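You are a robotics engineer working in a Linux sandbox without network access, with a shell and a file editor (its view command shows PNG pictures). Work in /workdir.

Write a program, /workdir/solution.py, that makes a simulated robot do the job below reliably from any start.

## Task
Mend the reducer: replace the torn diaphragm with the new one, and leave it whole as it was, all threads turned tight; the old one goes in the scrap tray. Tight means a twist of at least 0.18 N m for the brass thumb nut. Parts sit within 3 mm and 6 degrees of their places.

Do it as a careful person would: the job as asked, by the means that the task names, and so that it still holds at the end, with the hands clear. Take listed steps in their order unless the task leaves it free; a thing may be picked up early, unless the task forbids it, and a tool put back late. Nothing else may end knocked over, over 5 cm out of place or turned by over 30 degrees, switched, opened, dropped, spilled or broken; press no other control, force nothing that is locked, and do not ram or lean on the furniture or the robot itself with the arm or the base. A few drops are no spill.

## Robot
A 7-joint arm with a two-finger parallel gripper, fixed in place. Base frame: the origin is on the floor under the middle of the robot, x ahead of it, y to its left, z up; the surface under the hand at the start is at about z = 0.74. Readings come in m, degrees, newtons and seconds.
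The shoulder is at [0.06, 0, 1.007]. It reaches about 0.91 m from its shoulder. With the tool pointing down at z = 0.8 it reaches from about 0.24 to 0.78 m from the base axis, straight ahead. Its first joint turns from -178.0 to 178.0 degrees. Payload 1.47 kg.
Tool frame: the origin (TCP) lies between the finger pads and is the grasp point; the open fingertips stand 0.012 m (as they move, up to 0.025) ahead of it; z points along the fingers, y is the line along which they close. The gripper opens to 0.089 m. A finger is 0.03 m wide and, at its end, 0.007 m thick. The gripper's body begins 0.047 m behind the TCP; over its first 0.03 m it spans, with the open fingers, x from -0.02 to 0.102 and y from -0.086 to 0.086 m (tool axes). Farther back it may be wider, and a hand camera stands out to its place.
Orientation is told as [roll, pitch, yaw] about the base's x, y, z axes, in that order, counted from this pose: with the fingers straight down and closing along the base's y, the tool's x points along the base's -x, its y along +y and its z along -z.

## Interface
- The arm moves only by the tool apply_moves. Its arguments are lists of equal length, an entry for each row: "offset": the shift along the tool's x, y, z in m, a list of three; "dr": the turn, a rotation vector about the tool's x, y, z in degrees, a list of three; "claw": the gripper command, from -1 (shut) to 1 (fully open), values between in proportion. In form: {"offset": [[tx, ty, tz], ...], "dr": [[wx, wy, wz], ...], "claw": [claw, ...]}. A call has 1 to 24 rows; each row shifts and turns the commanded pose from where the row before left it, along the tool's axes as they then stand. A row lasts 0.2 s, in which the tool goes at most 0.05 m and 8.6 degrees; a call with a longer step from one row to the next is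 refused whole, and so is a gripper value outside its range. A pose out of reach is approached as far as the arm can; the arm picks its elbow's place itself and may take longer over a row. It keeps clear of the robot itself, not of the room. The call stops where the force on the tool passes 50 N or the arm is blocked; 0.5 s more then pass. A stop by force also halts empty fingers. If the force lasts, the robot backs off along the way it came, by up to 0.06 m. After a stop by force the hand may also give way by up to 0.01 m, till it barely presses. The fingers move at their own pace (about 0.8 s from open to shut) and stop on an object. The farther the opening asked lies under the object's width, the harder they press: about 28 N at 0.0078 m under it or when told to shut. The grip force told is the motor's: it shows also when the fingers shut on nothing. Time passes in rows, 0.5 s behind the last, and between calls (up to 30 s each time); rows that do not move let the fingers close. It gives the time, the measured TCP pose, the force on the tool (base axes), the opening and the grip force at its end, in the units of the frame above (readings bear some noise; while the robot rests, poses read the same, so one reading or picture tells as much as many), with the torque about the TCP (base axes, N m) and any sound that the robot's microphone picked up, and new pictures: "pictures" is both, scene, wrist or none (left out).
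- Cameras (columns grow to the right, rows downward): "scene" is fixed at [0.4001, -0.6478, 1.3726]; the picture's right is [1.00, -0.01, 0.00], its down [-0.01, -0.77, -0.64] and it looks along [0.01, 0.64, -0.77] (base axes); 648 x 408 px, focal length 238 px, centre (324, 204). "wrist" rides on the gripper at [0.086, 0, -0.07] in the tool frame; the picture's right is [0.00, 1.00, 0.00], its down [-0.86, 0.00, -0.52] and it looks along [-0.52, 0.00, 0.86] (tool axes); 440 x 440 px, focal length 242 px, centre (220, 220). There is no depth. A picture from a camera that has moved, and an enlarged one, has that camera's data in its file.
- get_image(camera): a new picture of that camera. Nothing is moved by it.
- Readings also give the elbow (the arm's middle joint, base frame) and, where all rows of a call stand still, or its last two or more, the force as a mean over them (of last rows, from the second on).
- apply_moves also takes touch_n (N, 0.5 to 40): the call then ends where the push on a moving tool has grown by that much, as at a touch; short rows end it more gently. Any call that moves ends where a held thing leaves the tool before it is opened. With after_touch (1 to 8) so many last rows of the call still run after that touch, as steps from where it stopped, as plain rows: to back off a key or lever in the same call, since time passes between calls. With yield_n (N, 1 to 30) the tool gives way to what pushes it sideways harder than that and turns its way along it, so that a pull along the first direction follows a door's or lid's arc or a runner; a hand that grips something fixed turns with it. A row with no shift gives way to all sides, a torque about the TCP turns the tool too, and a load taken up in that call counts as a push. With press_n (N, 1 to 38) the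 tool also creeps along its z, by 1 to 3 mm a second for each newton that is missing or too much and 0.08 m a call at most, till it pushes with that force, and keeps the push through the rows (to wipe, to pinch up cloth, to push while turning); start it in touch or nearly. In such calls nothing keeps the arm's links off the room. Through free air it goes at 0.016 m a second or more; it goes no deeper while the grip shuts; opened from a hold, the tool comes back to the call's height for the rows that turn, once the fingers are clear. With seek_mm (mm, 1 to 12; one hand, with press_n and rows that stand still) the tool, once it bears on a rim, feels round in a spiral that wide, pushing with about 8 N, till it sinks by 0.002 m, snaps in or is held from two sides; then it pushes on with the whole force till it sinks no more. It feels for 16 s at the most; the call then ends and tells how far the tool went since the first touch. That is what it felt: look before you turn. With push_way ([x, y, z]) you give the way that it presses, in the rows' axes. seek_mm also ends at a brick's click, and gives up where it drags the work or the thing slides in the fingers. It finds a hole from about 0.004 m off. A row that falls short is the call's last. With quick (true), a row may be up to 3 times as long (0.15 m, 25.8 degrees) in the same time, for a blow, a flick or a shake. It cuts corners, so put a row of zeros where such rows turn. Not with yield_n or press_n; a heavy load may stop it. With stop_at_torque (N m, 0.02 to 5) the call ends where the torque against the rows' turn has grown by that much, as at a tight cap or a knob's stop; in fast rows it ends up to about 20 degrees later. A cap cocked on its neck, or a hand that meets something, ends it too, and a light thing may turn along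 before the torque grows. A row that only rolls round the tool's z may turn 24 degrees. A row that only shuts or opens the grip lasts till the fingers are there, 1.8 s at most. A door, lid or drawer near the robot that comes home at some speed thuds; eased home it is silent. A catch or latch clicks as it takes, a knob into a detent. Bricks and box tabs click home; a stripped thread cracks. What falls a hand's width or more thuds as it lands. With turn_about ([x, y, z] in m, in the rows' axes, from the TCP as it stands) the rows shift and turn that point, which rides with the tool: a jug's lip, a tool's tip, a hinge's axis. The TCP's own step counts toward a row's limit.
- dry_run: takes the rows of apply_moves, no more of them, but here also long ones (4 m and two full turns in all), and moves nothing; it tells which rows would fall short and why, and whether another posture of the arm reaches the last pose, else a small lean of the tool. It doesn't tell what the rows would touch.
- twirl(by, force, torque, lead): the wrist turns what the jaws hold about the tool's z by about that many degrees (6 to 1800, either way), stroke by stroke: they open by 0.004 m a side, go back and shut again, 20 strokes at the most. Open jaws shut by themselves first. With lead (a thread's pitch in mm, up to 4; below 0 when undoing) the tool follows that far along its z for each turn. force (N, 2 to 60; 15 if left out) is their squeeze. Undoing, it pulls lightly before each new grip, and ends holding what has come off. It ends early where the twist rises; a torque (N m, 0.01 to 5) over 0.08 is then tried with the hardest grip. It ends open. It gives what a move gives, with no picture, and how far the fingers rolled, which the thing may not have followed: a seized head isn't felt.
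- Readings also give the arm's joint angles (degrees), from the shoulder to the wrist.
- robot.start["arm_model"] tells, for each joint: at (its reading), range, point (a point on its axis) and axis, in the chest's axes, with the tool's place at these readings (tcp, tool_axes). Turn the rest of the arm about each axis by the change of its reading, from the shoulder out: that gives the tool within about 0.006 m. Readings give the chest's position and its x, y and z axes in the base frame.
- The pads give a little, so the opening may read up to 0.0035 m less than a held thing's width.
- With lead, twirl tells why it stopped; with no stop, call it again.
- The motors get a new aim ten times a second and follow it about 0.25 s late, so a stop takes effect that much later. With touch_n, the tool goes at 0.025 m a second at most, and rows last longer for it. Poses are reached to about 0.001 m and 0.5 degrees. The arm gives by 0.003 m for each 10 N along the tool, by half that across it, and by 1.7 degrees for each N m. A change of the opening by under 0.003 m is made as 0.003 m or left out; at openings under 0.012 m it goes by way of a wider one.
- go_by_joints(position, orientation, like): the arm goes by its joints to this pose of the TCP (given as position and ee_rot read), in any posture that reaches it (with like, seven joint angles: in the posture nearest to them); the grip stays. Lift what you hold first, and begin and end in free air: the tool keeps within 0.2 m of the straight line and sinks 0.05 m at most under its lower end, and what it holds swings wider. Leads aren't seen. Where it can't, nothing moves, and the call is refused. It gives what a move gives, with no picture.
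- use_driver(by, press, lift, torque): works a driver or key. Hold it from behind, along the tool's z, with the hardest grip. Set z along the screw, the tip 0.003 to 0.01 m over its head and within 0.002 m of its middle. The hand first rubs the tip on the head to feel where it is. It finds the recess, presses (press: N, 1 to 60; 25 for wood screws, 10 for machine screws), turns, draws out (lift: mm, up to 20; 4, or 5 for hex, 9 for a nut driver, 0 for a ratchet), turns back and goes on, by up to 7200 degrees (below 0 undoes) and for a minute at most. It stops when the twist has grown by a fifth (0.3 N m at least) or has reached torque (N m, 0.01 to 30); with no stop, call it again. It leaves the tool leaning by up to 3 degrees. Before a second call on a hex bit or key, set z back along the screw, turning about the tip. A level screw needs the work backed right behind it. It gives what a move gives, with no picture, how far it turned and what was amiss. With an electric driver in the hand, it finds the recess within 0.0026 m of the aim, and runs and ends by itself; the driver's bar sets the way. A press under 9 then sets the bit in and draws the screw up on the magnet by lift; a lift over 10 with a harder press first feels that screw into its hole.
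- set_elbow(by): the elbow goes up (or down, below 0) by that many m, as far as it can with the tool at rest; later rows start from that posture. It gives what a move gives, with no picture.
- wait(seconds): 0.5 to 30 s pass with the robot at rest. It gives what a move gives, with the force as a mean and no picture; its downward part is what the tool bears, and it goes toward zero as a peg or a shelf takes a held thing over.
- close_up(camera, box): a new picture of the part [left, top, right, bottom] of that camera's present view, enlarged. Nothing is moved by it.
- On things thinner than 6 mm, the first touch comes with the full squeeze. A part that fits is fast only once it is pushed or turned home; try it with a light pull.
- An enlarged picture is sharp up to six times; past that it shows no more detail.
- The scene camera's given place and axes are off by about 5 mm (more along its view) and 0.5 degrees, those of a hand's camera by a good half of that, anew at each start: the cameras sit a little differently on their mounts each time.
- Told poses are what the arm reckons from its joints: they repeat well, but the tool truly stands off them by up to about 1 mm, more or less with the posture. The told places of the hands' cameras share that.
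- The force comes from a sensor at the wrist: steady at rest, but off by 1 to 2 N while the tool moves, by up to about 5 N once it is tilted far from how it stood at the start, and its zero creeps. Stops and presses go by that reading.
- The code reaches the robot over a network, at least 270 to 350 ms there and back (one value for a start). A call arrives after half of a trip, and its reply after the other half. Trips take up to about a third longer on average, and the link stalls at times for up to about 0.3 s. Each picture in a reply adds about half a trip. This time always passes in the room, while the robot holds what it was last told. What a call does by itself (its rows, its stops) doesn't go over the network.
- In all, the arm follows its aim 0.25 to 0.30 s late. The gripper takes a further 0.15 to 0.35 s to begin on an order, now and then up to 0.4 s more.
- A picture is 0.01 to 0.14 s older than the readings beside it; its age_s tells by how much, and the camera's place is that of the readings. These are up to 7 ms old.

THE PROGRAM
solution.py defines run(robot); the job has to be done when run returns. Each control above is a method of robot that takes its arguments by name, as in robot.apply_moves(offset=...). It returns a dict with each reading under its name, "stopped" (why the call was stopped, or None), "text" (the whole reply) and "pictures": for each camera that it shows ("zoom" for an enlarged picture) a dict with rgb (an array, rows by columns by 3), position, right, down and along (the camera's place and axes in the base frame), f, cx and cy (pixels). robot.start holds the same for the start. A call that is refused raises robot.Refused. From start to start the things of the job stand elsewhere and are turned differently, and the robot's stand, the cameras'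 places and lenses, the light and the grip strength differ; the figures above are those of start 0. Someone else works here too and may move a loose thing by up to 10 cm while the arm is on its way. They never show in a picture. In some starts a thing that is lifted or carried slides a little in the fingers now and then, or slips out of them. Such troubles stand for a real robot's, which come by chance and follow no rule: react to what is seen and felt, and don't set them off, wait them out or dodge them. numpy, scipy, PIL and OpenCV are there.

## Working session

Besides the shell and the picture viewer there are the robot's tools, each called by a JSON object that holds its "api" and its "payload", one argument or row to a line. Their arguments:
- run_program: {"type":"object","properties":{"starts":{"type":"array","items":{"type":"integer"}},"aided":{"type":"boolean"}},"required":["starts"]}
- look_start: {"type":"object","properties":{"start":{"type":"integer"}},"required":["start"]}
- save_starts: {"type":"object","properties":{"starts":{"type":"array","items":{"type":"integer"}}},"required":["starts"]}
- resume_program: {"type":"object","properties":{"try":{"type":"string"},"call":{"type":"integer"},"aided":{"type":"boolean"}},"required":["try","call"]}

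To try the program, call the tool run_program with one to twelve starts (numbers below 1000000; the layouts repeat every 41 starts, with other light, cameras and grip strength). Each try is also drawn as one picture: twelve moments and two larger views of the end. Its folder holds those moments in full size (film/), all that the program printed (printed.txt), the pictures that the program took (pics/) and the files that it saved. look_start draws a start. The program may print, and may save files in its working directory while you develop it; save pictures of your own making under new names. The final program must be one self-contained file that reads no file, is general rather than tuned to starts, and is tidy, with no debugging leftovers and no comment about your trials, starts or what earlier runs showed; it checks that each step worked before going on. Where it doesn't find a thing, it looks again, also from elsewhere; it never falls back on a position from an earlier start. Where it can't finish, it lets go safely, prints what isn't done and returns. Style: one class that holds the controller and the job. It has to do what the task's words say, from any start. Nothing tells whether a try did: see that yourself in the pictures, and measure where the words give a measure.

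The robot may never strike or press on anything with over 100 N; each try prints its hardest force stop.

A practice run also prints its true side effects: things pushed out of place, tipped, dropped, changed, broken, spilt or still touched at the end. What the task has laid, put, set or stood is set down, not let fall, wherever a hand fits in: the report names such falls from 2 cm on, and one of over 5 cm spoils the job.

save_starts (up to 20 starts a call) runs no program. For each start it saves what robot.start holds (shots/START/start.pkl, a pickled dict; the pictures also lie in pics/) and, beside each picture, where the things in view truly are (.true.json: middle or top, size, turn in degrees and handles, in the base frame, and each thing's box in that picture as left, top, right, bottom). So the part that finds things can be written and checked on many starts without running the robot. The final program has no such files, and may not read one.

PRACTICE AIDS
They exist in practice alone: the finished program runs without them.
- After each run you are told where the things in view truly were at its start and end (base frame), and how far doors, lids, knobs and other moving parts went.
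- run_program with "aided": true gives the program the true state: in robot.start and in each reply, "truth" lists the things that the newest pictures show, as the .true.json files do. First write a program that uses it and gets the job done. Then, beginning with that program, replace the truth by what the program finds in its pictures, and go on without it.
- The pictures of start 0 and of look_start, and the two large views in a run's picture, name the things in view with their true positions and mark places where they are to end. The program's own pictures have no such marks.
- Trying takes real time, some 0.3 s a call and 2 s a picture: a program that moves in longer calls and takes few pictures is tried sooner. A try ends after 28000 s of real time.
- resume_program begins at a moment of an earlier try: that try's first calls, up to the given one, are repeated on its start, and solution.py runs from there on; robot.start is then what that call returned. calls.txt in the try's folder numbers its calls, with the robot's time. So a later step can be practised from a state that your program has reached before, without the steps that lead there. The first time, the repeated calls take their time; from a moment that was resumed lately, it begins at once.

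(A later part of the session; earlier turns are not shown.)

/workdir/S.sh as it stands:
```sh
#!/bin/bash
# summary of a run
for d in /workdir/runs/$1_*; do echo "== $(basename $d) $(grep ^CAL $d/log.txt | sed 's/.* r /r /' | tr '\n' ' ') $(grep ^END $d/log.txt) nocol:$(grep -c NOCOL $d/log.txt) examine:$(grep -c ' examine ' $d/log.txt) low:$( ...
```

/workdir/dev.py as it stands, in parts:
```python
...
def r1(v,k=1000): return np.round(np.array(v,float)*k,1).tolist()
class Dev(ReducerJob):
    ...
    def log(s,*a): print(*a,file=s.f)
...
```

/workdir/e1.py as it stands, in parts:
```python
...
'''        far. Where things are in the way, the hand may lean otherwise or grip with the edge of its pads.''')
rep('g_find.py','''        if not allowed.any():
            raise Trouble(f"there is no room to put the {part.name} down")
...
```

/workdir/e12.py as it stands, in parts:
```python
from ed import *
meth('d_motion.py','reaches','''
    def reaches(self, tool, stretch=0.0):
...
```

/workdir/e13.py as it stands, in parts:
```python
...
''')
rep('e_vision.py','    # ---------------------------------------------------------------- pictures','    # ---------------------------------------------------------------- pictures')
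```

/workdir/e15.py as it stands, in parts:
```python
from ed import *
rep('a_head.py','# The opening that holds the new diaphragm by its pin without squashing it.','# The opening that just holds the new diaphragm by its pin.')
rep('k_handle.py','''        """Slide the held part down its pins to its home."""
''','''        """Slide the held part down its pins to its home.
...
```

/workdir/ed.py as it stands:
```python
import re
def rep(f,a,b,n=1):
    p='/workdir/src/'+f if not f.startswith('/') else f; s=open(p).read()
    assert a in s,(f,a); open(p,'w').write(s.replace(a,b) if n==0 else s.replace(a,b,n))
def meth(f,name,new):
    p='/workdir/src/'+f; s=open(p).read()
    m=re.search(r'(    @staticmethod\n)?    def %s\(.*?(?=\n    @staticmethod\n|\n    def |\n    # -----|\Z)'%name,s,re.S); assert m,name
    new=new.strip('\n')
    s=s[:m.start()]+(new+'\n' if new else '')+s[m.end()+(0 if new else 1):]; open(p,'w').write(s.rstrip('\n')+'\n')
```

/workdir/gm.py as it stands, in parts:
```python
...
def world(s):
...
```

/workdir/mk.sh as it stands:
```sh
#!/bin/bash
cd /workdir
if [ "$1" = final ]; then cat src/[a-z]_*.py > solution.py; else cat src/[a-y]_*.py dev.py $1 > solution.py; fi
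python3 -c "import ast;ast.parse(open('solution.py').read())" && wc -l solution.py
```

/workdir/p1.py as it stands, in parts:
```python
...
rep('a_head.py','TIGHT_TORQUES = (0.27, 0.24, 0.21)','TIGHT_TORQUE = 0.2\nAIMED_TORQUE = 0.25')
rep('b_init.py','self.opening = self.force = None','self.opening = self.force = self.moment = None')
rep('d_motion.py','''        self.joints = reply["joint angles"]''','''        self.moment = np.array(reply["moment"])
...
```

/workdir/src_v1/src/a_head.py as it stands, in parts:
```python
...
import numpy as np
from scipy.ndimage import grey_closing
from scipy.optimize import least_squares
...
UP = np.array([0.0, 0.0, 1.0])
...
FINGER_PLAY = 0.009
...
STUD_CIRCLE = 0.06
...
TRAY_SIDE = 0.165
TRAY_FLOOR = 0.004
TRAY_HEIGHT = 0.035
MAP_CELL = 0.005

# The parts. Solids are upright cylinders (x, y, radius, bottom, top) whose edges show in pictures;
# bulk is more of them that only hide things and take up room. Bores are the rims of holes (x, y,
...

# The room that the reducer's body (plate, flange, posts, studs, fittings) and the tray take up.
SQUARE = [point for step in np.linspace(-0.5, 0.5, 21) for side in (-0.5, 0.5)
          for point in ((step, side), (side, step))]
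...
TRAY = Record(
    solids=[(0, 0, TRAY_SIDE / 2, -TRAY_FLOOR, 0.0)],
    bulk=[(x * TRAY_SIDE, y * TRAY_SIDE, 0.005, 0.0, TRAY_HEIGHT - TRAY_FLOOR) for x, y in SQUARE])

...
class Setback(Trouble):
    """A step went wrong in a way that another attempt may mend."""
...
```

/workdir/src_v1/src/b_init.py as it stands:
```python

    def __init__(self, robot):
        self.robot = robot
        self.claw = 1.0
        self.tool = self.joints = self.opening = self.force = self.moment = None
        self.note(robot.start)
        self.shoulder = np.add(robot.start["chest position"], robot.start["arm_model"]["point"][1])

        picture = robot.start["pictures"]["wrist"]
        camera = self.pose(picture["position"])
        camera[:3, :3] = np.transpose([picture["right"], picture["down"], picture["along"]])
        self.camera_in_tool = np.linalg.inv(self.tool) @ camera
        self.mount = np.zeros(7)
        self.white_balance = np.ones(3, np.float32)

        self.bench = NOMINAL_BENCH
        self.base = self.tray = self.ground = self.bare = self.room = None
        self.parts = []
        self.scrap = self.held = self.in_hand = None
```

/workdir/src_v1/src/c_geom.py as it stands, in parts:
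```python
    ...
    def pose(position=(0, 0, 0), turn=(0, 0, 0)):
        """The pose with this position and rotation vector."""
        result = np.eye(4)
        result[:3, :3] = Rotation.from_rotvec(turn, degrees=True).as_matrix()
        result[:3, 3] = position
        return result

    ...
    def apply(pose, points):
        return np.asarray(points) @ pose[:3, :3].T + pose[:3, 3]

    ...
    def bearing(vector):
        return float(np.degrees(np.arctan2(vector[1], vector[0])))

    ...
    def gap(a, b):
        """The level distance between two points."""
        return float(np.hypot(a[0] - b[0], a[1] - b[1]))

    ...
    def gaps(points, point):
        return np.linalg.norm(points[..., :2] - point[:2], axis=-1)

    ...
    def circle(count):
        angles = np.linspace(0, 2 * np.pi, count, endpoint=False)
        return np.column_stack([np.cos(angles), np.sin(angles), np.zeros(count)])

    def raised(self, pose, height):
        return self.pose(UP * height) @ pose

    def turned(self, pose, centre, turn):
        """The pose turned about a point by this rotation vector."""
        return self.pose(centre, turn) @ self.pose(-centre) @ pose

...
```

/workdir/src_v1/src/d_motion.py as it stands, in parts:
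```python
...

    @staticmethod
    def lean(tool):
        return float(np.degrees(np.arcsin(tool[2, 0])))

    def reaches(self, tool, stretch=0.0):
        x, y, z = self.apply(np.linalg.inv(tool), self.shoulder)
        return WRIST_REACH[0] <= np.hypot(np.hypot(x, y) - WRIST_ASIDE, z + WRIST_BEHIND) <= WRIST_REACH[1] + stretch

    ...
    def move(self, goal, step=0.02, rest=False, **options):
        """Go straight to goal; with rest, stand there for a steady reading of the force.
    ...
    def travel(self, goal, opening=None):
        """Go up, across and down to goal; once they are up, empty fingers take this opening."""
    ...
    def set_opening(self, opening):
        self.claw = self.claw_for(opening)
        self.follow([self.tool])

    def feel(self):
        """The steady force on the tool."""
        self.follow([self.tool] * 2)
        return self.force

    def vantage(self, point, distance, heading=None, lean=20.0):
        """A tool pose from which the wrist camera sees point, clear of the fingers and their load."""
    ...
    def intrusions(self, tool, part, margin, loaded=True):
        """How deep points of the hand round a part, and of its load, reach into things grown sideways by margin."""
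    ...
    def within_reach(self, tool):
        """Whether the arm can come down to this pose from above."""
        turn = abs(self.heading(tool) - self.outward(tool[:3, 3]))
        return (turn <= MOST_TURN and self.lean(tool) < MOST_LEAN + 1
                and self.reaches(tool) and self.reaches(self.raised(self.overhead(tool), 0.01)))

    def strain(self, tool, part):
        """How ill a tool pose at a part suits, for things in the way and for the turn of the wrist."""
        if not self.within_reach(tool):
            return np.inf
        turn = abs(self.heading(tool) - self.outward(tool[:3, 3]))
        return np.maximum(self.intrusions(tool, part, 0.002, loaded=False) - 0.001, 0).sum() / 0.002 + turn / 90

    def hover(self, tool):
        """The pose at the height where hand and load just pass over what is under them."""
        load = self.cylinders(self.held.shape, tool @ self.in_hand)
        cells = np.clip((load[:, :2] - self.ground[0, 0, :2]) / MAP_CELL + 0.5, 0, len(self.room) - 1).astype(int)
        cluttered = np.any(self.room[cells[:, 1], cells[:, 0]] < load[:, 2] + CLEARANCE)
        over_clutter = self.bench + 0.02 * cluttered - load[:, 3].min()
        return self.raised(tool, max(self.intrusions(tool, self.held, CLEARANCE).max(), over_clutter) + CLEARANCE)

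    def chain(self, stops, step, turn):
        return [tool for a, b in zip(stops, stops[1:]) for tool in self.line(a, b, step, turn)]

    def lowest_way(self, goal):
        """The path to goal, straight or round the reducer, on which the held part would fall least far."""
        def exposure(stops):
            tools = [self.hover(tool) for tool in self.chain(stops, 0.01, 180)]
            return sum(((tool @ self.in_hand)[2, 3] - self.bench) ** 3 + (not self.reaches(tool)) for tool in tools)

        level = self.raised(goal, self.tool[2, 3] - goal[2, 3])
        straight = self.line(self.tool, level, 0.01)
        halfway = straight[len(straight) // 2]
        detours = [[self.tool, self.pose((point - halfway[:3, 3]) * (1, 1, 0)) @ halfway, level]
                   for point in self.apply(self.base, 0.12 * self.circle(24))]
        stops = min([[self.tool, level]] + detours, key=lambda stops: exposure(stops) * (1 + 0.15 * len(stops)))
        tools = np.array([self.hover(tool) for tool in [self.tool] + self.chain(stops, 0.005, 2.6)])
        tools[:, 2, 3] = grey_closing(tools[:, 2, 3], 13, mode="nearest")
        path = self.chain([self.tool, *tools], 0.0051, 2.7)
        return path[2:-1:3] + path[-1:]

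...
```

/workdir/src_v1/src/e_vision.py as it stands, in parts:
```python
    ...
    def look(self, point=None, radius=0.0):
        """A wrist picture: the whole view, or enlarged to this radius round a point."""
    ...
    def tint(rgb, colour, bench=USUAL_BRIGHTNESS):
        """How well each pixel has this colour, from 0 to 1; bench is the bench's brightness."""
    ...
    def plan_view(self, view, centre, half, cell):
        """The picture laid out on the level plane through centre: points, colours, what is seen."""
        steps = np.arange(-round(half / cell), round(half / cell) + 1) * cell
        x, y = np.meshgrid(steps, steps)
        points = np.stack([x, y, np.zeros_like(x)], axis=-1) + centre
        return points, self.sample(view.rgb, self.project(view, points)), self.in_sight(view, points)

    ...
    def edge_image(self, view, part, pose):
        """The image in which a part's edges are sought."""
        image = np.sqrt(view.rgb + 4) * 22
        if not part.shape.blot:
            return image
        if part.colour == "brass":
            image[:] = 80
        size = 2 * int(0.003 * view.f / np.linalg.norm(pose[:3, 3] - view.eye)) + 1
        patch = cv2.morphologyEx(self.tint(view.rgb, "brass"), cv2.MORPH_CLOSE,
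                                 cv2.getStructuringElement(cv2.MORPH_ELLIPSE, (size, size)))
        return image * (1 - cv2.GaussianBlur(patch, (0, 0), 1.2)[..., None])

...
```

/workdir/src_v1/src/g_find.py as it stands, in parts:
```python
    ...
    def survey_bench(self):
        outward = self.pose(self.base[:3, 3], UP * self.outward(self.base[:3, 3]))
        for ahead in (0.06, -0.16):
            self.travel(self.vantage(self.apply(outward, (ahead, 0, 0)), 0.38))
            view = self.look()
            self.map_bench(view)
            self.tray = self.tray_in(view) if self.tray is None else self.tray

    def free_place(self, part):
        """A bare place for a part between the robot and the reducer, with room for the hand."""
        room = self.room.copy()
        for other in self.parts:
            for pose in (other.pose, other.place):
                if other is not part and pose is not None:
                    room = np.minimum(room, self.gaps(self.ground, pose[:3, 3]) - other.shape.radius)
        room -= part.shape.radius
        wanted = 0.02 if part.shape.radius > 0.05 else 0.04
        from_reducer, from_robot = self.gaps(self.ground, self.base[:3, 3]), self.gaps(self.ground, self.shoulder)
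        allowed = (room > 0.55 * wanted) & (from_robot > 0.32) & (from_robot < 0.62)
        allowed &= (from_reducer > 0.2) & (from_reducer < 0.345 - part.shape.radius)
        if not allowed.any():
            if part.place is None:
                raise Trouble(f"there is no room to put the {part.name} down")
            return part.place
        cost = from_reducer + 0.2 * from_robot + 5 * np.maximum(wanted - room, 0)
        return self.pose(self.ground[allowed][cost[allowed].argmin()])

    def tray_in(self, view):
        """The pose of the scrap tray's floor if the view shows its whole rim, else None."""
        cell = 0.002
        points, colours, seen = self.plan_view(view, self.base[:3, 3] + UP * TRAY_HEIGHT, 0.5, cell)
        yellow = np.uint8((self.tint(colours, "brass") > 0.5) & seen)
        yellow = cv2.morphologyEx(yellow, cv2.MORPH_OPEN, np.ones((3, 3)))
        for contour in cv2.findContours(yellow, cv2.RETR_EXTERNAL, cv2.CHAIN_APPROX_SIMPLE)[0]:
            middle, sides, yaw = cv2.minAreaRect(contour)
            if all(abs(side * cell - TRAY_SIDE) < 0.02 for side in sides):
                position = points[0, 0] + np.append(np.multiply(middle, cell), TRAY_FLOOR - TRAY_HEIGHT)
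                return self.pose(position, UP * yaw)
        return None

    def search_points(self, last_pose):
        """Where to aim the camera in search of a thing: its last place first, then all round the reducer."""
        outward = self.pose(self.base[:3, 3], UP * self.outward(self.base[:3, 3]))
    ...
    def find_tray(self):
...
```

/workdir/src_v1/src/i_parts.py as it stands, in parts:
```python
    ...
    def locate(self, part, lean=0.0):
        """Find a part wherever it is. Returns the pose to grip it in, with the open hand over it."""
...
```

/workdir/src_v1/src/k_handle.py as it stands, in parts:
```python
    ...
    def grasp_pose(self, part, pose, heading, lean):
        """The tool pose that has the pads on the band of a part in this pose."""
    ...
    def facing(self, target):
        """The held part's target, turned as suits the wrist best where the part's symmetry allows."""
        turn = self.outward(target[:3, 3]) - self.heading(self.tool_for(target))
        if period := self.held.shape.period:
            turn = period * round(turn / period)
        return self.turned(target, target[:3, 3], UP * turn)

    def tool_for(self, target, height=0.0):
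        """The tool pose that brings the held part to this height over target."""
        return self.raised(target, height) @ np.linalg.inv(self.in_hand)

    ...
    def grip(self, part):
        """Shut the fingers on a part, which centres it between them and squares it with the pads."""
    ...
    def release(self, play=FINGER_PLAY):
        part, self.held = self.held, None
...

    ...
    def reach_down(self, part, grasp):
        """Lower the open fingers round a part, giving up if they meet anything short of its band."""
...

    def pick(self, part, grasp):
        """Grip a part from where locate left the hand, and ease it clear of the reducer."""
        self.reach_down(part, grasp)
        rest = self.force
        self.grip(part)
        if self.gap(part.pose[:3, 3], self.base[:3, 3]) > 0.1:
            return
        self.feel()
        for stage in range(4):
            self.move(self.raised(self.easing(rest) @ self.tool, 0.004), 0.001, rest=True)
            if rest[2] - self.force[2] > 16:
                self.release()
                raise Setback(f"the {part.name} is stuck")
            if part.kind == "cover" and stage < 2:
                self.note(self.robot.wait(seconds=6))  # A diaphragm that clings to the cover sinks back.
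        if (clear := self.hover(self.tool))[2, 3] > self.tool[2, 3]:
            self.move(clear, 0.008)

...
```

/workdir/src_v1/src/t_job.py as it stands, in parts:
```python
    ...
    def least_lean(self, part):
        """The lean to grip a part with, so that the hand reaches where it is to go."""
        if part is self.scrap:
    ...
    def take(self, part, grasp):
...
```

```bash
cd /workdir && cat > e16.py <<'E'
from ed import *
rep('a_head.py','TRAY_HEIGHT = 0.035\n','TRAY_HEIGHT = 0.035\nTRAY_SLIDE = 0.025\nMOST_TRAY_SHIFT = 0.038\n')
rep('a_head.py','''# The room that the reducer's body (plate, flange, posts, studs, fittings) and the tray take up.
''','''# The room that the reducer's body (plate, flange, posts, studs, fittings) and the tray take up. The
# tray is gripped by a wall, whose width here includes the doubt about its place.
''')
rep('a_head.py','''TRAY_HEIGHT - TRAY_FLOOR) for x, y in SQUARE])''','''TRAY_HEIGHT - TRAY_FLOOR) for x, y in SQUARE],
    width=0.012, band=0.024, tips=0.016)''')
rep('b_init.py','''        self.parts = []
''','''        self.tray_shift = np.zeros(3)
        self.parts = []
''')
rep('d_motion.py','''    def chain(self''','''    def off_tray(self, point):
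        """How far a point lies outside the nearest wall of the tray, and that wall's outward direction."""
        outward = max(self.circle(4) @ self.tray[:3, :3].T, key=(point - self.tray[:3, 3]).dot)
        return (point - self.tray[:3, 3]) @ outward - TRAY_SIDE / 2, outward

    def chain(self''')
rep('d_motion.py','''        """The path to goal, straight or round the reducer, on which the held part would fall least far."""
        def exposure(stops):
            tools = [self.hover(tool) for tool in self.chain(stops, 0.01, 180)]
            return sum(((tool @ self.in_hand)[2, 3] - self.bench) ** 3 + (not self.reaches(tool)) for tool in tools)
''','''        """The path to goal, straight or round the reducer, that keeps the held part low and over open bench."""
        def risk(tool):
            load = (tool @ self.in_hand)[:3, 3]
            cramped = self.off_tray(load)[0] < 0.05
            return (load[2] - self.bench + 0.04 * cramped) ** 3 + (not self.reaches(tool))

        def exposure(stops):
            return sum(risk(self.hover(tool)) for tool in self.chain(stops, 0.01, 180))
''')
rep('g_find.py','''            self.tray = self.tray_in(view) if self.tray is None else self.tray
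''','''            self.tray = self.tray_in(view) if self.tray is None else self.tray
        self.find_tray()
''')
meth('g_find.py','tray_in','''
    def tray_in(self, view):
        """The pose of the scrap tray's floor if the view shows its whole rim, else None."""
        cell = 0.002
        points, colours, seen = self.plan_view(view, self.base[:3, 3] + UP * TRAY_HEIGHT, 0.5, cell)
        yellow = np.uint8(binary_fill_holes((self.tint(colours, "brass") > 0.5) & seen))
        for size in (31, 3):  # The coarser cut parts the tray from a nut that lies against it.
            patches = cv2.morphologyEx(yellow, cv2.MORPH_OPEN, self.disc(size))
            for contour in cv2.findContours(patches, cv2.RETR_EXTERNAL, cv2.CHAIN_APPROX_SIMPLE)[0]:
                middle, sides, yaw = cv2.minAreaRect(contour)
                if all(abs(side * cell - TRAY_SIDE) < 0.02 for side in sides):
                    position = points[0, 0] + np.append(np.multiply(middle, cell), TRAY_FLOOR - TRAY_HEIGHT)
                    return self.pose(position, UP * yaw)
        return None
''')
rep('e_vision.py','''cv2.MORPH_CLOSE,
                                 cv2.getStructuringElement(cv2.MORPH_ELLIPSE, (size, size)))''','cv2.MORPH_CLOSE, self.disc(size))')
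rep('e_vision.py','''    @staticmethod
    def ring_mean''','''    @staticmethod
    def disc(size):
        return cv2.getStructuringElement(cv2.MORPH_ELLIPSE, (size, size))

    @staticmethod
    def ring_mean''')
p='/workdir/src/e_vision.py'; s=open(p).read(); open(p,'w').write('\n'+s.lstrip('\n'))
rep('k_handle.py','''    def pick(self''','''    def slide_tray(self, shift):
        """Take the tray by a wall and slide it on the bench."""
        tray, self.tray = self.tray, None
        wall = Record(name="scrap tray", shape=TRAY, blocked=[])
        spots = [tray @ self.pose(turn=UP * turn) @ self.pose((along, side * TRAY_SIDE, 0))
                 for turn, along, side in product(range(0, 360, 90), np.linspace(-0.05, 0.05, 5), (-0.5, 0.5))]
        grasps = [self.grasp_pose(wall, spot, self.bearing(spot[:3, 0]), lean)
                  for spot in spots for lean in range(0, 40, 5)]
        grasp = min(grasps, key=lambda tool: self.strain(tool, wall) + self.lean(tool) / 20
                    + 30 * abs(self.gap(tool[:3, 3], self.base[:3, 3]) - 0.15))
        self.tray = tray
        self.travel(self.raised(grasp, 0.03), TRAY.width + FINGER_PLAY)
        self.reach_down(wall, grasp)
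        self.set_opening(0.0)
        self.move(self.pose(shift) @ self.tool, 0.003, touch_n=5)
        self.tray_shift += self.tool[:3, 3] - grasp[:3, 3]
        self.set_opening(TRAY.width)
        self.find_tray()

    def make_room(self, part, grasp):
        """If the tray is in the way of a grasp, slide it off the part a little and raise a Setback."""
        distance, outward = self.off_tray(self.middle(part))
        cramped = part.blocked or self.intrusions(grasp, part, 0.004, loaded=False).max() > 0.003
        if cramped and 0 < distance < 0.04 and self.gap(self.tray_shift, outward * TRAY_SLIDE) < MOST_TRAY_SHIFT:
            part.astray, part.blocked = True, []
            self.find_tray()
            self.slide_tray(-outward * TRAY_SLIDE)
            raise Setback(f"the {part.name} lay against the scrap tray")

    def pick(self''')
rep('k_handle.py','''        self.reach_down(part, grasp)
        rest = self.force
        self.grip(part)
        if self.gap''','''        self.make_room(part, grasp)
        self.reach_down(part, grasp)
        rest = self.force
        self.grip(part)
        if self.gap''')
rep('a_head.py','import grey_closing','import binary_fill_holes, grey_closing')
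E
python3 e16.py && ./mk.sh && cat > rt.py <<'E'
from gm import *
import time
for s in (0,20,5,12,19,25):
    J=world(s)
    for k in (0,2):
      for py in (-.1,.05):
        nut=J.parts[k]; lean=J.least_lean(nut); p=J.raised(nut.home,.014)
        J.tool=J.grasp_pose(nut,p,J.outward(p[:3,3])+(60 if lean else 135),lean); J.held=nut; J.in_hand=np.linalg.inv(J.tool)@p
        J.ground=np.zeros((181,181,3))+J.base[:3,3]-(.45,.45,0); J.room=np.ones((181,181))
        goal=J.tool_for(J.facing(J.base@J.pose((-.19,py,0))),.014); t=time.process_time()
        path=J.lowest_way(goal); L=[(t_@J.in_hand)[:3,3] for t_ in path]; P=[J.apply(np.linalg.inv(J.base),l) for l in L]
        print(s,k,py,'cpu%.1f'%(time.process_time()-t),'tray %.3f'%min(J.off_tray(l)[0] for l in L),[tuple(int(v*1000) for v in q) for q in P[::max(1,len(P)//6)]])
E
OMP_NUM_THREADS=1 python3 rt.py
```

```text
1760 solution.py
0 0 -0.1 cpu1.1 tray 0.003 [(59, 0, 92), (54, -23, 74), (42, -69, 54), (21, -115, 44), (-52, -109, 44), (-106, -106, 19), (-170, -101, 10)]
0 0 0.05 cpu1.0 tray 0.118 [(59, 0, 92), (50, 38, 74), (34, 100, 51), (-20, 100, 31), (-53, 90, 92), (-91, 79, 40), (-161, 58, 19)]
0 2 -0.1 cpu1.0 tray 0.065 [(-30, -51, 89), (-59, -60, 74), (-79, -66, 44), (-112, -76, 40), (-131, -82, 10), (-166, -93, 10)]
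0 2 0.05 cpu0.9 tray 0.065 [(-30, -51, 89), (-54, -46, 74), (-76, -40, 60), (-98, -35, 47), (-124, -21, 36), (-151, 7, 32), (-167, 25, 10), (-189, 49, 10)]
20 0 -0.1 cpu1.0 tray 0.059 [(60, 0, 92), (47, 51, 68), (14, 98, 54), (-32, 53, 99), (-75, 11, 58), (-125, -37, 23), (-189, -99, 10)]
20 0 0.05 cpu1.0 tray 0.102 [(60, 0, 92), (45, 30, 78), (20, 80, 54), (-22, 112, 50), (-78, 91, 29), (-129, 72, 24), (-185, 51, 10)]
20 2 -0.1 cpu1.1 tray 0.047 [(-30, -51, 89), (-53, -54, 74), (-74, -56, 55), (-99, -59, 44), (-120, -67, 14), (-159, -85, 10)]
20 2 0.05 cpu1.0 tray 0.059 [(-30, -51, 89), (-52, -54, 82), (-71, -56, 64), (-89, -58, 44), (-116, -44, 44), (-141, -11, 40), (-158, 9, 19), (-180, 38, 10)]
5 0 -0.1 cpu1.1 tray 0.073 [(59, 0, 92), (48, 45, 71), (31, 115, 47), (-11, 74, 99), (-68, 18, 67), (-122, -33, 32), (-182, -93, 10)]
5 0 0.05 cpu1.0 tray 0.105 [(59, 0, 92), (49, 40, 74), (35, 99, 45), (-25, 99, 31), (-58, 89, 92), (-95, 78, 40), (-166, 57, 19)]
5 2 -0.1 cpu1.1 tray 0.056 [(-29, -51, 89), (-52, -58, 78), (-71, -64, 60), (-92, -70, 44), (-118, -78, 44), (-130, -82, 14), (-154, -89, 10), (-181, -97, 10)]
5 2 0.05 cpu1.0 tray 0.070 [(-29, -51, 89), (-54, -46, 74), (-76, -40, 60), (-102, -34, 52), (-122, -23, 32), (-146, 2, 19), (-176, 35, 19)]
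12 0 -0.1 cpu1.1 tray 0.081 [(59, 0, 92), (48, 44, 71), (32, 112, 47), (-9, 75, 96), (-61, 25, 68), (-117, -29, 36), (-175, -86, 10)]
12 0 0.05 cpu1.0 tray 0.104 [(59, 0, 92), (50, 38, 74), (34, 100, 51), (-20, 100, 31), (-53, 90, 92), (-91, 79, 40), (-161, 58, 19)]
12 2 -0.1 cpu1.1 tray 0.066 [(-29, -51, 89), (-59, -60, 74), (-79, -66, 44), (-112, -76, 40), (-131, -82, 10), (-166, -93, 10)]
12 2 0.05 cpu1.0 tray 0.074 [(-29, -51, 89), (-54, -46, 74), (-76, -40, 60), (-98, -35, 47), (-126, -19, 40), (-151, 7, 32), (-167, 25, 12), (-189, 49, 12)]
19 0 -0.1 cpu1.1 tray -0.005 [(55, -8, 82), (32, -55, 74), (13, -92, 51), (-19, -117, 44), (-75, -112, 41), (-112, -108, 19), (-160, -103, 10)]
19 0 0.05 cpu1.0 tray 0.102 [(59, 0, 92), (49, 41, 74), (35, 99, 39), (-20, 100, 20), (-44, 93, 92), (-84, 81, 43), (-152, 61, 19)]
19 2 -0.1 cpu1.0 tray 0.057 [(-30, -51, 89), (-52, -58, 78), (-70, -64, 60), (-90, -70, 44), (-117, -78, 44), (-133, -83, 23), (-153, -89, 10), (-180, -97, 10)]
19 2 0.05 cpu1.0 tray 0.066 [(-30, -51, 89), (-53, -54, 78), (-73, -56, 64), (-91, -58, 44), (-113, -48, 32), (-138, -15, 28), (-162, 14, 19), (-189, 49, 19)]
25 0 -0.1 cpu1.0 tray 0.065 [(60, 0, 92), (48, 45, 72), (32, 112, 47), (-9, 75, 96), (-65, 21, 67), (-118, -30, 32), (-179, -89, 10)]
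25 0 0.05 cpu1.1 tray 0.139 [(60, 0, 92), (49, 41, 78), (34, 100, 51), (-20, 100, 31), (-50, 91, 88), (-91, 79, 40), (-158, 59, 16)]
25 2 -0.1 cpu1.1 tray 0.064 [(-30, -51, 89), (-57, -45, 74), (-79, -39, 47), (-113, -31, 44), (-133, -47, 14), (-166, -77, 10)]
25 2 0.05 cpu1.0 tray 0.056 [(-30, -51, 89), (-52, -54, 78), (-72, -56, 63), (-89, -58, 44), (-116, -44, 44), (-143, -8, 44), (-158, 9, 19), (-180, 38, 10)]
```

```bash
cd /workdir && cat > e17.py <<'E'
from ed import *
rep('d_motion.py','0.04 * cramped','0.07 * cramped')
rep('d_motion.py','self.off_tray(load)[0] < 0.05','self.off_tray(load)[0] < 0.04')
rep('d_motion.py','for point in self.apply(self.base, 0.12 * self.circle(24))]','for radius in (0.12, 0.16) for point in self.apply(self.base, radius * self.circle(24))]')
rep('g_find.py','''        return self.pose(self.ground[allowed]''','''        if self.apply(np.linalg.inv(self.base), part.home[:3, 3])[0] > STUD_CIRCLE / 2:
            cost -= 0.5 * self.gaps(self.ground, self.tray[:3, 3])  # The far nut goes round the open side.
        return self.pose(self.ground[allowed]''')
E
python3 e17.py && sed -i 's/for py in (-.1,.05)/for py in (-.1,0,.12)/; s/for k in (0,2)/for k in (0,)/' rt.py && OMP_NUM_THREADS=1 python3 rt.py
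cat > pw.py <<'E'


class Wall(Dev):
    """Lays the right nut against the tray in various poses, then lets the job fetch it."""
    def steps(s):
        full=super().steps(); s.rng=np.random.default_rng(int(abs(s.tray[0,3])*1e3)+SEED); n=s.parts[2]
        def lay(p):
            s.take(p,s.locate(p,0))
            way=s.rng.choice(['left','left','left','near'])
            o=s.off_tray(s.base[:3,3] if way=='left' else s.shoulder)[1]; t=np.cross(UP,o)
            for _ in range(200):
                q=s.tray[:3,3]+o*(TRAY_SIDE/2+.019)+t*s.rng.uniform(-.07,.07); q[2]=s.bench
                l=s.apply(np.linalg.inv(s.base),q)
                if max(abs(l[:2]))>.1: break
            up=s.pose(q+UP*.03)
            tool=s.tool_for(s.facing(up)); band=s.apply(up,UP*.0185)
            for lean in range(int(s.rng.choice([0,15,30])),50,3):
                tl=s.turned(tool,band,tool[:3,1]*lean)
                if s.lean(tl)<0: tl=s.turned(tool,band,-tool[:3,1]*lean)
                if s.within_reach(tl): break
            tl=s.raised(tl,max(0,s.intrusions(tl,p,.003).max()+.002))
            s.travel(tl); s.release(); p.astray=True; s.feel(); s.log('DROP',way,lean,r1(l),'call',s.robot.n)
        def show(p):
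            s.travel(s.vantage(s.tray[:3,3],.36)); s.look(); s.log('DROP tray',r1(s.tray_shift),r1(s.tray[:3,3]),[(t.get('top'),t['yaw']) for t in s.robot.truth or [] if t['name']=='scrap'])
        return [('show',show,n),full[0],('take off',s.remove,n)]+[('lay',lay,n),('take off',s.remove,n),('show',show,n)]*N
Dev=Wall
N=1; SEED=1
E
./mk.sh pw.py
```

```text
0 0 -0.1 cpu2.0 tray 0.118 [(59, 0, 92), (16, 66, 92), (-5, 100, 20), (-54, 132, 12), (-89, 72, 49), (-132, 0, 32), (-174, -74, 10)]
0 0 0 cpu2.0 tray 0.118 [(59, 0, 92), (40, 51, 85), (22, 101, 43), (1, 155, 10), (-53, 115, 27), (-113, 63, 40), (-163, 22, 19)]
0 0 0.12 cpu2.2 tray 0.118 [(59, 0, 92), (59, 24, 74), (60, 74, 54), (25, 106, 47), (-28, 109, 27), (-101, 114, 27), (-160, 118, 10)]
20 0 -0.1 cpu2.1 tray 0.064 [(60, 0, 92), (28, 49, 74), (-13, 114, 41), (-62, 116, 28), (-108, 38, 42), (-144, -23, 10)]
20 0 0 cpu2.0 tray 0.102 [(60, 0, 92), (44, 41, 74), (21, 105, 48), (2, 156, 10), (-52, 115, 28), (-109, 67, 36), (-155, 28, 10)]
20 0 0.12 cpu2.1 tray 0.102 [(60, 0, 92), (55, 38, 68), (47, 108, 44), (32, 153, 10), (-39, 142, 28), (-117, 131, 14)]
5 0 -0.1 cpu2.1 tray 0.077 [(59, 0, 92), (16, 66, 92), (-5, 100, 20), (-59, 124, 12), (-91, 68, 47), (-137, -9, 32), (-179, -82, 10)]
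5 0 0 cpu2.0 tray 0.105 [(59, 0, 92), (43, 44, 78), (23, 98, 41), (-3, 156, 24), (-68, 102, 27), (-125, 54, 32), (-178, 9, 10)]
5 0 0.12 cpu2.2 tray 0.105 [(59, 0, 89), (59, 47, 67), (60, 99, 47), (6, 107, 31), (-62, 111, 27), (-125, 115, 14), (-190, 120, 10)]
12 0 -0.1 cpu2.2 tray 0.082 [(59, 0, 92), (16, 66, 92), (-5, 100, 20), (-56, 128, 10), (-89, 72, 47), (-134, -5, 32), (-177, -78, 10)]
12 0 0 cpu2.0 tray 0.104 [(59, 0, 92), (40, 51, 85), (21, 101, 43), (1, 155, 10), (-53, 115, 27), (-113, 64, 40), (-163, 22, 19)]
12 0 0.12 cpu2.3 tray 0.104 [(59, 0, 89), (67, 49, 54), (74, 100, 27), (60, 137, 10), (-13, 132, 10), (-72, 128, 27), (-140, 123, 31)]
19 0 -0.1 cpu2.2 tray 0.097 [(59, 0, 92), (16, 66, 92), (-5, 99, 24), (-54, 132, 10), (-91, 68, 40), (-138, -12, 36), (-179, -82, 10)]
19 0 0 cpu2.0 tray 0.102 [(59, 0, 92), (43, 44, 78), (23, 98, 41), (3, 150, 10), (-56, 112, 12), (-98, 76, 27), (-163, 22, 32)]
19 0 0.12 cpu2.1 tray 0.102 [(59, 0, 92), (50, 36, 82), (38, 86, 54), (26, 116, 10), (-47, 117, 10), (-106, 118, 27), (-165, 119, 10)]
25 0 -0.1 cpu2.2 tray 0.085 [(60, 0, 92), (16, 66, 92), (-7, 103, 23), (-54, 131, 13), (-89, 72, 47), (-134, -5, 32), (-177, -78, 10)]
25 0 0 cpu2.1 tray 0.118 [(60, 0, 92), (40, 51, 85), (21, 101, 43), (1, 155, 10), (-53, 115, 27), (-114, 63, 40), (-163, 22, 19)]
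25 0 0.12 cpu2.3 tray 0.139 [(60, 0, 92), (66, 42, 64), (74, 100, 27), (45, 136, 10), (-42, 130, 10), (-113, 125, 23), (-189, 120, 10)]
1789 solution.py
```

{"api": "run_program", "payload": {
  "starts": [0,5,12,19,20,25],
  "aided": true
}}

```text
start 0: the program ran to its end; ended at 630 s after 282 calls; force stops 0; side effects: none; picture: runs/037_start0/film.png
truly, at the start (base frame, m): diaphragm middle [0.589, -0.194, 0.751], turned -73.0 degrees; reducer cover middle [0.546, -0.405, 0.827], turned -135.0 degrees; brass thumb nut middle [0.58, -0.438, 0.817], turned -135.0 degrees; brass thumb nut middle [0.553, -0.338, 0.817], turned -135.0 degrees; brass thumb nut middle [0.479, -0.412, 0.817], turned -135.0 degrees; torn diaphragm middle [0.546, -0.405, 0.809], turned -135.0 degrees; scrap top [0.456, -0.61, 0.744], turned -144.0 degrees
truly, at the end (base frame, m): diaphragm middle [0.589, -0.194, 0.751], turned -73.0 degrees; reducer cover middle [0.546, -0.405, 0.827], turned -135.0 degrees; brass thumb nut middle [0.58, -0.438, 0.817], turned -135.0 degrees; brass thumb nut middle [0.553, -0.338, 0.817], turned -135.0 degrees; brass thumb nut middle [0.338, -0.402, 0.752], turned -71.0 degrees; scrap top [0.435, -0.627, 0.744], turned -143.0 degrees; scrap tray middle [0.435, -0.627, 0.757], turned -143.0 degrees; reducer leaflet middle [0.761, -0.669, 0.873], turned -123.0 degrees; temperature sensor middle [0.795, -0.11, 0.765], turned -135.0 degrees
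Trying again: the right thumb nut lay against the scrap tray.
Trying again: the right thumb nut slipped out of the fingers.
Trying again: the right thumb nut slipped out of the fingers.
Trying again: the right thumb nut slipped out of the fingers.
The diaphragm is replaced and the reducer is whole and tight.

start 5: the program ran to its end; ended at 471 s after 208 calls; force stops 0; side effects: none; picture: runs/037_start5/film.png
truly, at the start (base frame, m): diaphragm middle [0.696, 0.32, 0.751], turned -122.0 degrees; reducer cover middle [0.673, 0.15, 0.827], turned -90.0 degrees; brass thumb nut middle [0.72, 0.15, 0.817], turned -90.0 degrees; brass thumb nut middle [0.63, 0.202, 0.817], turned -90.0 degrees; brass thumb nut middle [0.63, 0.098, 0.817], turned -90.0 degrees; torn diaphragm middle [0.673, 0.15, 0.809], turned -90.0 degrees; scrap top [0.673, -0.049, 0.744], turned -80.0 degrees; nozzle set box middle [0.415, -0.49, 0.757], turned 3.0 degrees; brown carton left top flap middle [0.625, -0.505, 0.748], turned to 0.0 degrees (shut 90.0, open 0.0); carton leaflet middle [0.795, -0.277, 0.873], turned 0.0 degrees; fuel switch box middle [0.415, -0.59, 0.755], turned -5.0 degrees; brown carton front top flap middle [0.66, -0.501, 0.742], turned to 0.0 degrees (shut 90.0, open 0.0); scrap tray middle [0.673, -0.049, 0.757], turned -80.0 degrees
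truly, at the end (base frame, m): diaphragm middle [0.707, 0.396, 0.751], turned -121.0 degrees; reducer cover middle [0.673, 0.15, 0.827], turned -90.0 degrees; brass thumb nut middle [0.72, 0.15, 0.817], turned -90.0 degrees; brass thumb nut middle [0.63, 0.202, 0.817], turned -90.0 degrees; brass thumb nut middle [0.476, 0.229, 0.752], turned -23.0 degrees; torn diaphragm middle [0.673, 0.15, 0.809], turned -90.0 degrees; scrap top [0.673, -0.049, 0.744], turned -80.0 degrees; scrap tray middle [0.673, -0.049, 0.757], turned -80.0 degrees; reducer leaflet middle [0.997, 0.153, 0.873], turned -76.0 degrees
truly, parts that move: brown carton left top flap turns from 90 (shut) to 0 (open) degrees: 0 at the start, 0 to 0 on the way, 0 at the end; brown carton front top flap turns from 90 (shut) to 0 (open) degrees: 0 at the start, 0 to 0 on the way, 0 at the end
The diaphragm is replaced and the reducer is whole and tight.

start 12: the program ran to its end; ended at 695 s after 291 calls; force stops 0; side effects: none; picture: runs/037_start12/film.png
truly, at the start (base frame, m): diaphragm middle [0.515, 0.164, 0.751], turned 14.0 degrees; reducer cover middle [0.673, 0.05, 0.827], turned -90.0 degrees; brass thumb nut middle [0.72, 0.05, 0.817], turned -90.0 degrees; brass thumb nut middle [0.63, 0.102, 0.817], turned -90.0 degrees; brass thumb nut middle [0.63, -0.002, 0.817], turned -90.0 degrees; torn diaphragm middle [0.673, 0.05, 0.809], turned -90.0 degrees; scrap top [0.68, -0.151, 0.744], turned -77.0 degrees
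truly, at the end (base frame, m): diaphragm middle [0.515, 0.164, 0.751], turned 14.0 degrees; reducer cover middle [0.673, 0.05, 0.827], turned -90.0 degrees; brass thumb nut middle [0.72, 0.05, 0.817], turned -90.0 degrees; brass thumb nut middle [0.63, 0.102, 0.817], turned -90.0 degrees; brass thumb nut middle [0.53, -0.111, 0.752], turned -26.0 degrees; scrap top [0.685, -0.175, 0.744], turned -77.0 degrees; scrap tray middle [0.685, -0.175, 0.757], turned -77.0 degrees; reducer leaflet middle [0.957, 0.152, 0.873], turned -90.0 degrees
Trying again: the right thumb nut lay against the scrap tray.
The diaphragm is replaced and the reducer is whole and tight.

start 19: the program ran to its end; ended at 402 s after 181 calls; force stops 0; side effects: none; picture: runs/037_start19/film.png
truly, at the start (base frame, m): diaphragm middle [0.606, 0.417, 0.751], turned -102.0 degrees; reducer cover middle [0.673, 0.2, 0.827], turned -90.0 degrees; brass thumb nut middle [0.72, 0.2, 0.817], turned -90.0 degrees; brass thumb nut middle [0.63, 0.252, 0.817], turned -90.0 degrees; brass thumb nut middle [0.63, 0.148, 0.817], turned -90.0 degrees; torn diaphragm middle [0.673, 0.2, 0.809], turned -90.0 degrees; scrap top [0.704, 0.01, 0.744], turned -80.0 degrees
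truly, at the end (base frame, m): diaphragm middle [0.606, 0.417, 0.751], turned -102.0 degrees; reducer cover middle [0.673, 0.2, 0.827], turned -90.0 degrees; brass thumb nut middle [0.72, 0.2, 0.817], turned -90.0 degrees; brass thumb nut middle [0.63, 0.252, 0.817], turned -90.0 degrees; brass thumb nut middle [0.527, 0.042, 0.752], turned -128.0 degrees; scrap top [0.71, -0.02, 0.744], turned -79.0 degrees; scrap tray middle [0.71, -0.02, 0.757], turned -79.0 degrees; reducer leaflet middle [1.024, 0.115, 0.873], turned -80.0 degrees
truly, parts that move: brown carton left top flap turns from 90 (shut) to 0 (open) degrees: 0 at the start, 0 to 0 on the way, 0 at the end
Trying again: the right thumb nut lay against the scrap tray.
The diaphragm is replaced and the reducer is whole and tight.

start 20: the program ran to its end; ended at 541 s after 238 calls; force stops 0; side effects: none; picture: runs/037_start20/film.png
truly, at the start (base frame, m): diaphragm middle [0.79, 0.251, 0.751], turned -42.0 degrees; reducer cover middle [0.723, 0.0, 0.827], turned -90.0 degrees; brass thumb nut middle [0.77, 0.0, 0.817], turned -90.0 degrees; brass thumb nut middle [0.68, 0.052, 0.817], turned -90.0 degrees; brass thumb nut middle [0.68, -0.052, 0.817], turned -90.0 degrees; scrap top [0.704, -0.192, 0.744], turned -84.0 degrees
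truly, at the end (base frame, m): diaphragm middle [0.79, 0.251, 0.751], turned -42.0 degrees; reducer cover middle [0.723, 0.0, 0.827], turned -90.0 degrees; brass thumb nut middle [0.77, 0.0, 0.817], turned -90.0 degrees; brass thumb nut middle [0.68, 0.052, 0.817], turned -90.0 degrees; brass thumb nut middle [0.546, 0.12, 0.752], turned 152.0 degrees; scrap top [0.704, -0.221, 0.744], turned -84.0 degrees; scrap tray middle [0.704, -0.221, 0.757], turned -84.0 degrees; reducer leaflet middle [1.036, -0.018, 0.873], turned -92.0 degrees
Trying again: the right thumb nut lay against the scrap tray.
Trying again: something is in the way of the right thumb nut.
Trying again: something is in the way of the right thumb nut.
Trying again: something is in the way of the right thumb nut.
The diaphragm is replaced and the reducer is whole and tight.

start 25: the program ran to its end; ended at 418 s after 178 calls; force stops 0; side effects: none; picture: runs/037_start25/film.png
truly, at the start (base frame, m): diaphragm middle [0.771, 0.195, 0.751], turned 58.0 degrees; reducer cover middle [0.673, 0.0, 0.827], turned -90.0 degrees; brass thumb nut middle [0.72, 0.0, 0.817], turned -90.0 degrees; brass thumb nut middle [0.63, 0.052, 0.817], turned -90.0 degrees; brass thumb nut middle [0.63, -0.052, 0.817], turned -90.0 degrees; torn diaphragm middle [0.673, 0.0, 0.809], turned -90.0 degrees; scrap top [0.649, -0.213, 0.744], turned -99.0 degrees; temperature sensor middle [0.64, 0.384, 0.765], turned -90.0 degrees; plunger middle [0.64, 0.422, 0.757], turned -90.0 degrees
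truly, at the end (base frame, m): diaphragm middle [0.771, 0.195, 0.751], turned 58.0 degrees; reducer cover middle [0.673, 0.0, 0.827], turned -90.0 degrees; brass thumb nut middle [0.72, 0.0, 0.817], turned -90.0 degrees; brass thumb nut middle [0.63, 0.052, 0.817], turned -90.0 degrees; brass thumb nut middle [0.493, -0.115, 0.752], turned -91.0 degrees; scrap top [0.649, -0.213, 0.744], turned -99.0 degrees; scrap tray middle [0.649, -0.213, 0.757], turned -99.0 degrees; reducer leaflet middle [1.02, -0.014, 0.873], turned -98.0 degrees
The diaphragm is replaced and the reducer is whole and tight.
```

```bash
cd /workdir && ./S.sh 037
```

```text
== 037_start0 r 0.621  END t 630.1 nocol:0 examine:8 low:
DROP tray [0.0, 0.0, 0.0] [455.7, -610.7, 744.8] [([0.456, -0.61, 0.744], -144.0)]
DROP left 15 [116.1, -110.4, 0.0] call 125
SETBACK the right lay against the scrap tray call 149
SLIP c184 right at [-135.4, -146.4, 55.8]  ttilt 180 z[0.74, 0.765] w 0.0
SLIP c205 right at [-116.6, -124.7, 57.3]  w 0.0
SLIP c224 right at [-23.6, -105.7, 57.2]  ttilt 180 z[0.74, 0.765] w 0.0
DROP tray [-20.2, -14.9, 0.2] [434.6, -627.1, 744.8] [([0.435, -0.627, 0.744], -143.0)]
== 037_start12 r 0.603  END t 694.9 nocol:0 examine:27 low:
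DROP tray [0.0, 0.0, 0.0] [680.0, -151.3, 744.7] [([0.68, -0.151, 0.744], -77.0)]
DROP left 15 [-42.5, -110.2, 0.0] call 121
SETBACK the right lay against the scrap tray call 228
DROP tray [5.6, -24.7, 0.6] [684.8, -176.6, 744.7] [([0.685, -0.175, 0.744], -77.0)]
== 037_start19 r 0.633  END t 402.1 nocol:0 examine:4 low:
DROP tray [0.0, 0.0, 0.0] [704.7, 10.4, 744.5] [([0.704, 0.01, 0.744], -80.0)]
DROP left 15 [-35.3, -100.3, 0.0] call 116
SETBACK the right lay against the scrap tray call 140
DROP tray [4.6, -25.0, 0.4] [710.7, -19.2, 744.5] [([0.71, -0.02, 0.744], -79.0)]
== 037_start20 r 0.650  END t 541.0 nocol:0 examine:7 low:
DROP tray [0.0, 0.0, 0.0] [703.9, -193.2, 744.3] [([0.704, -0.192, 0.744], -84.0)]
DROP left 15 [-75.1, -96.6, 0.0] call 117
SETBACK the right lay against the scrap tray call 141
SETBACK something is in the way of the right call 154
SETBACK something is in the way of the right call 168
SETBACK something is in the way of the right call 182
DROP tray [2.2, -25.5, -0.5] [704.2, -222.2, 744.3] [([0.704, -0.221, 0.744], -84.0)]
== 037_start25 r 0.600  END t 417.3 nocol:0 examine:3 low:
DROP tray [0.0, 0.0, 0.0] [648.6, -212.5, 743.3] [([0.649, -0.213, 0.744], -99.0)]
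DROP left 30 [-38.3, -105.3, 0.0] call 121
DROP tray [0.0, 0.0, 0.0] [648.6, -212.5, 743.3] [([0.649, -0.213, 0.744], -99.0)]
== 037_start5 r 0.618  END t 470.3 nocol:0 examine:15 low:
DROP tray [0.0, 0.0, 0.0] [672.9, -47.9, 743.6] [([0.673, -0.049, 0.744], -80.0)]
DROP near 30 [-82.0, -239.4, 0.0] call 119
DROP tray [0.0, 0.0, 0.0] [672.9, -47.9, 743.6] [([0.673, -0.049, 0.744], -80.0)]
```

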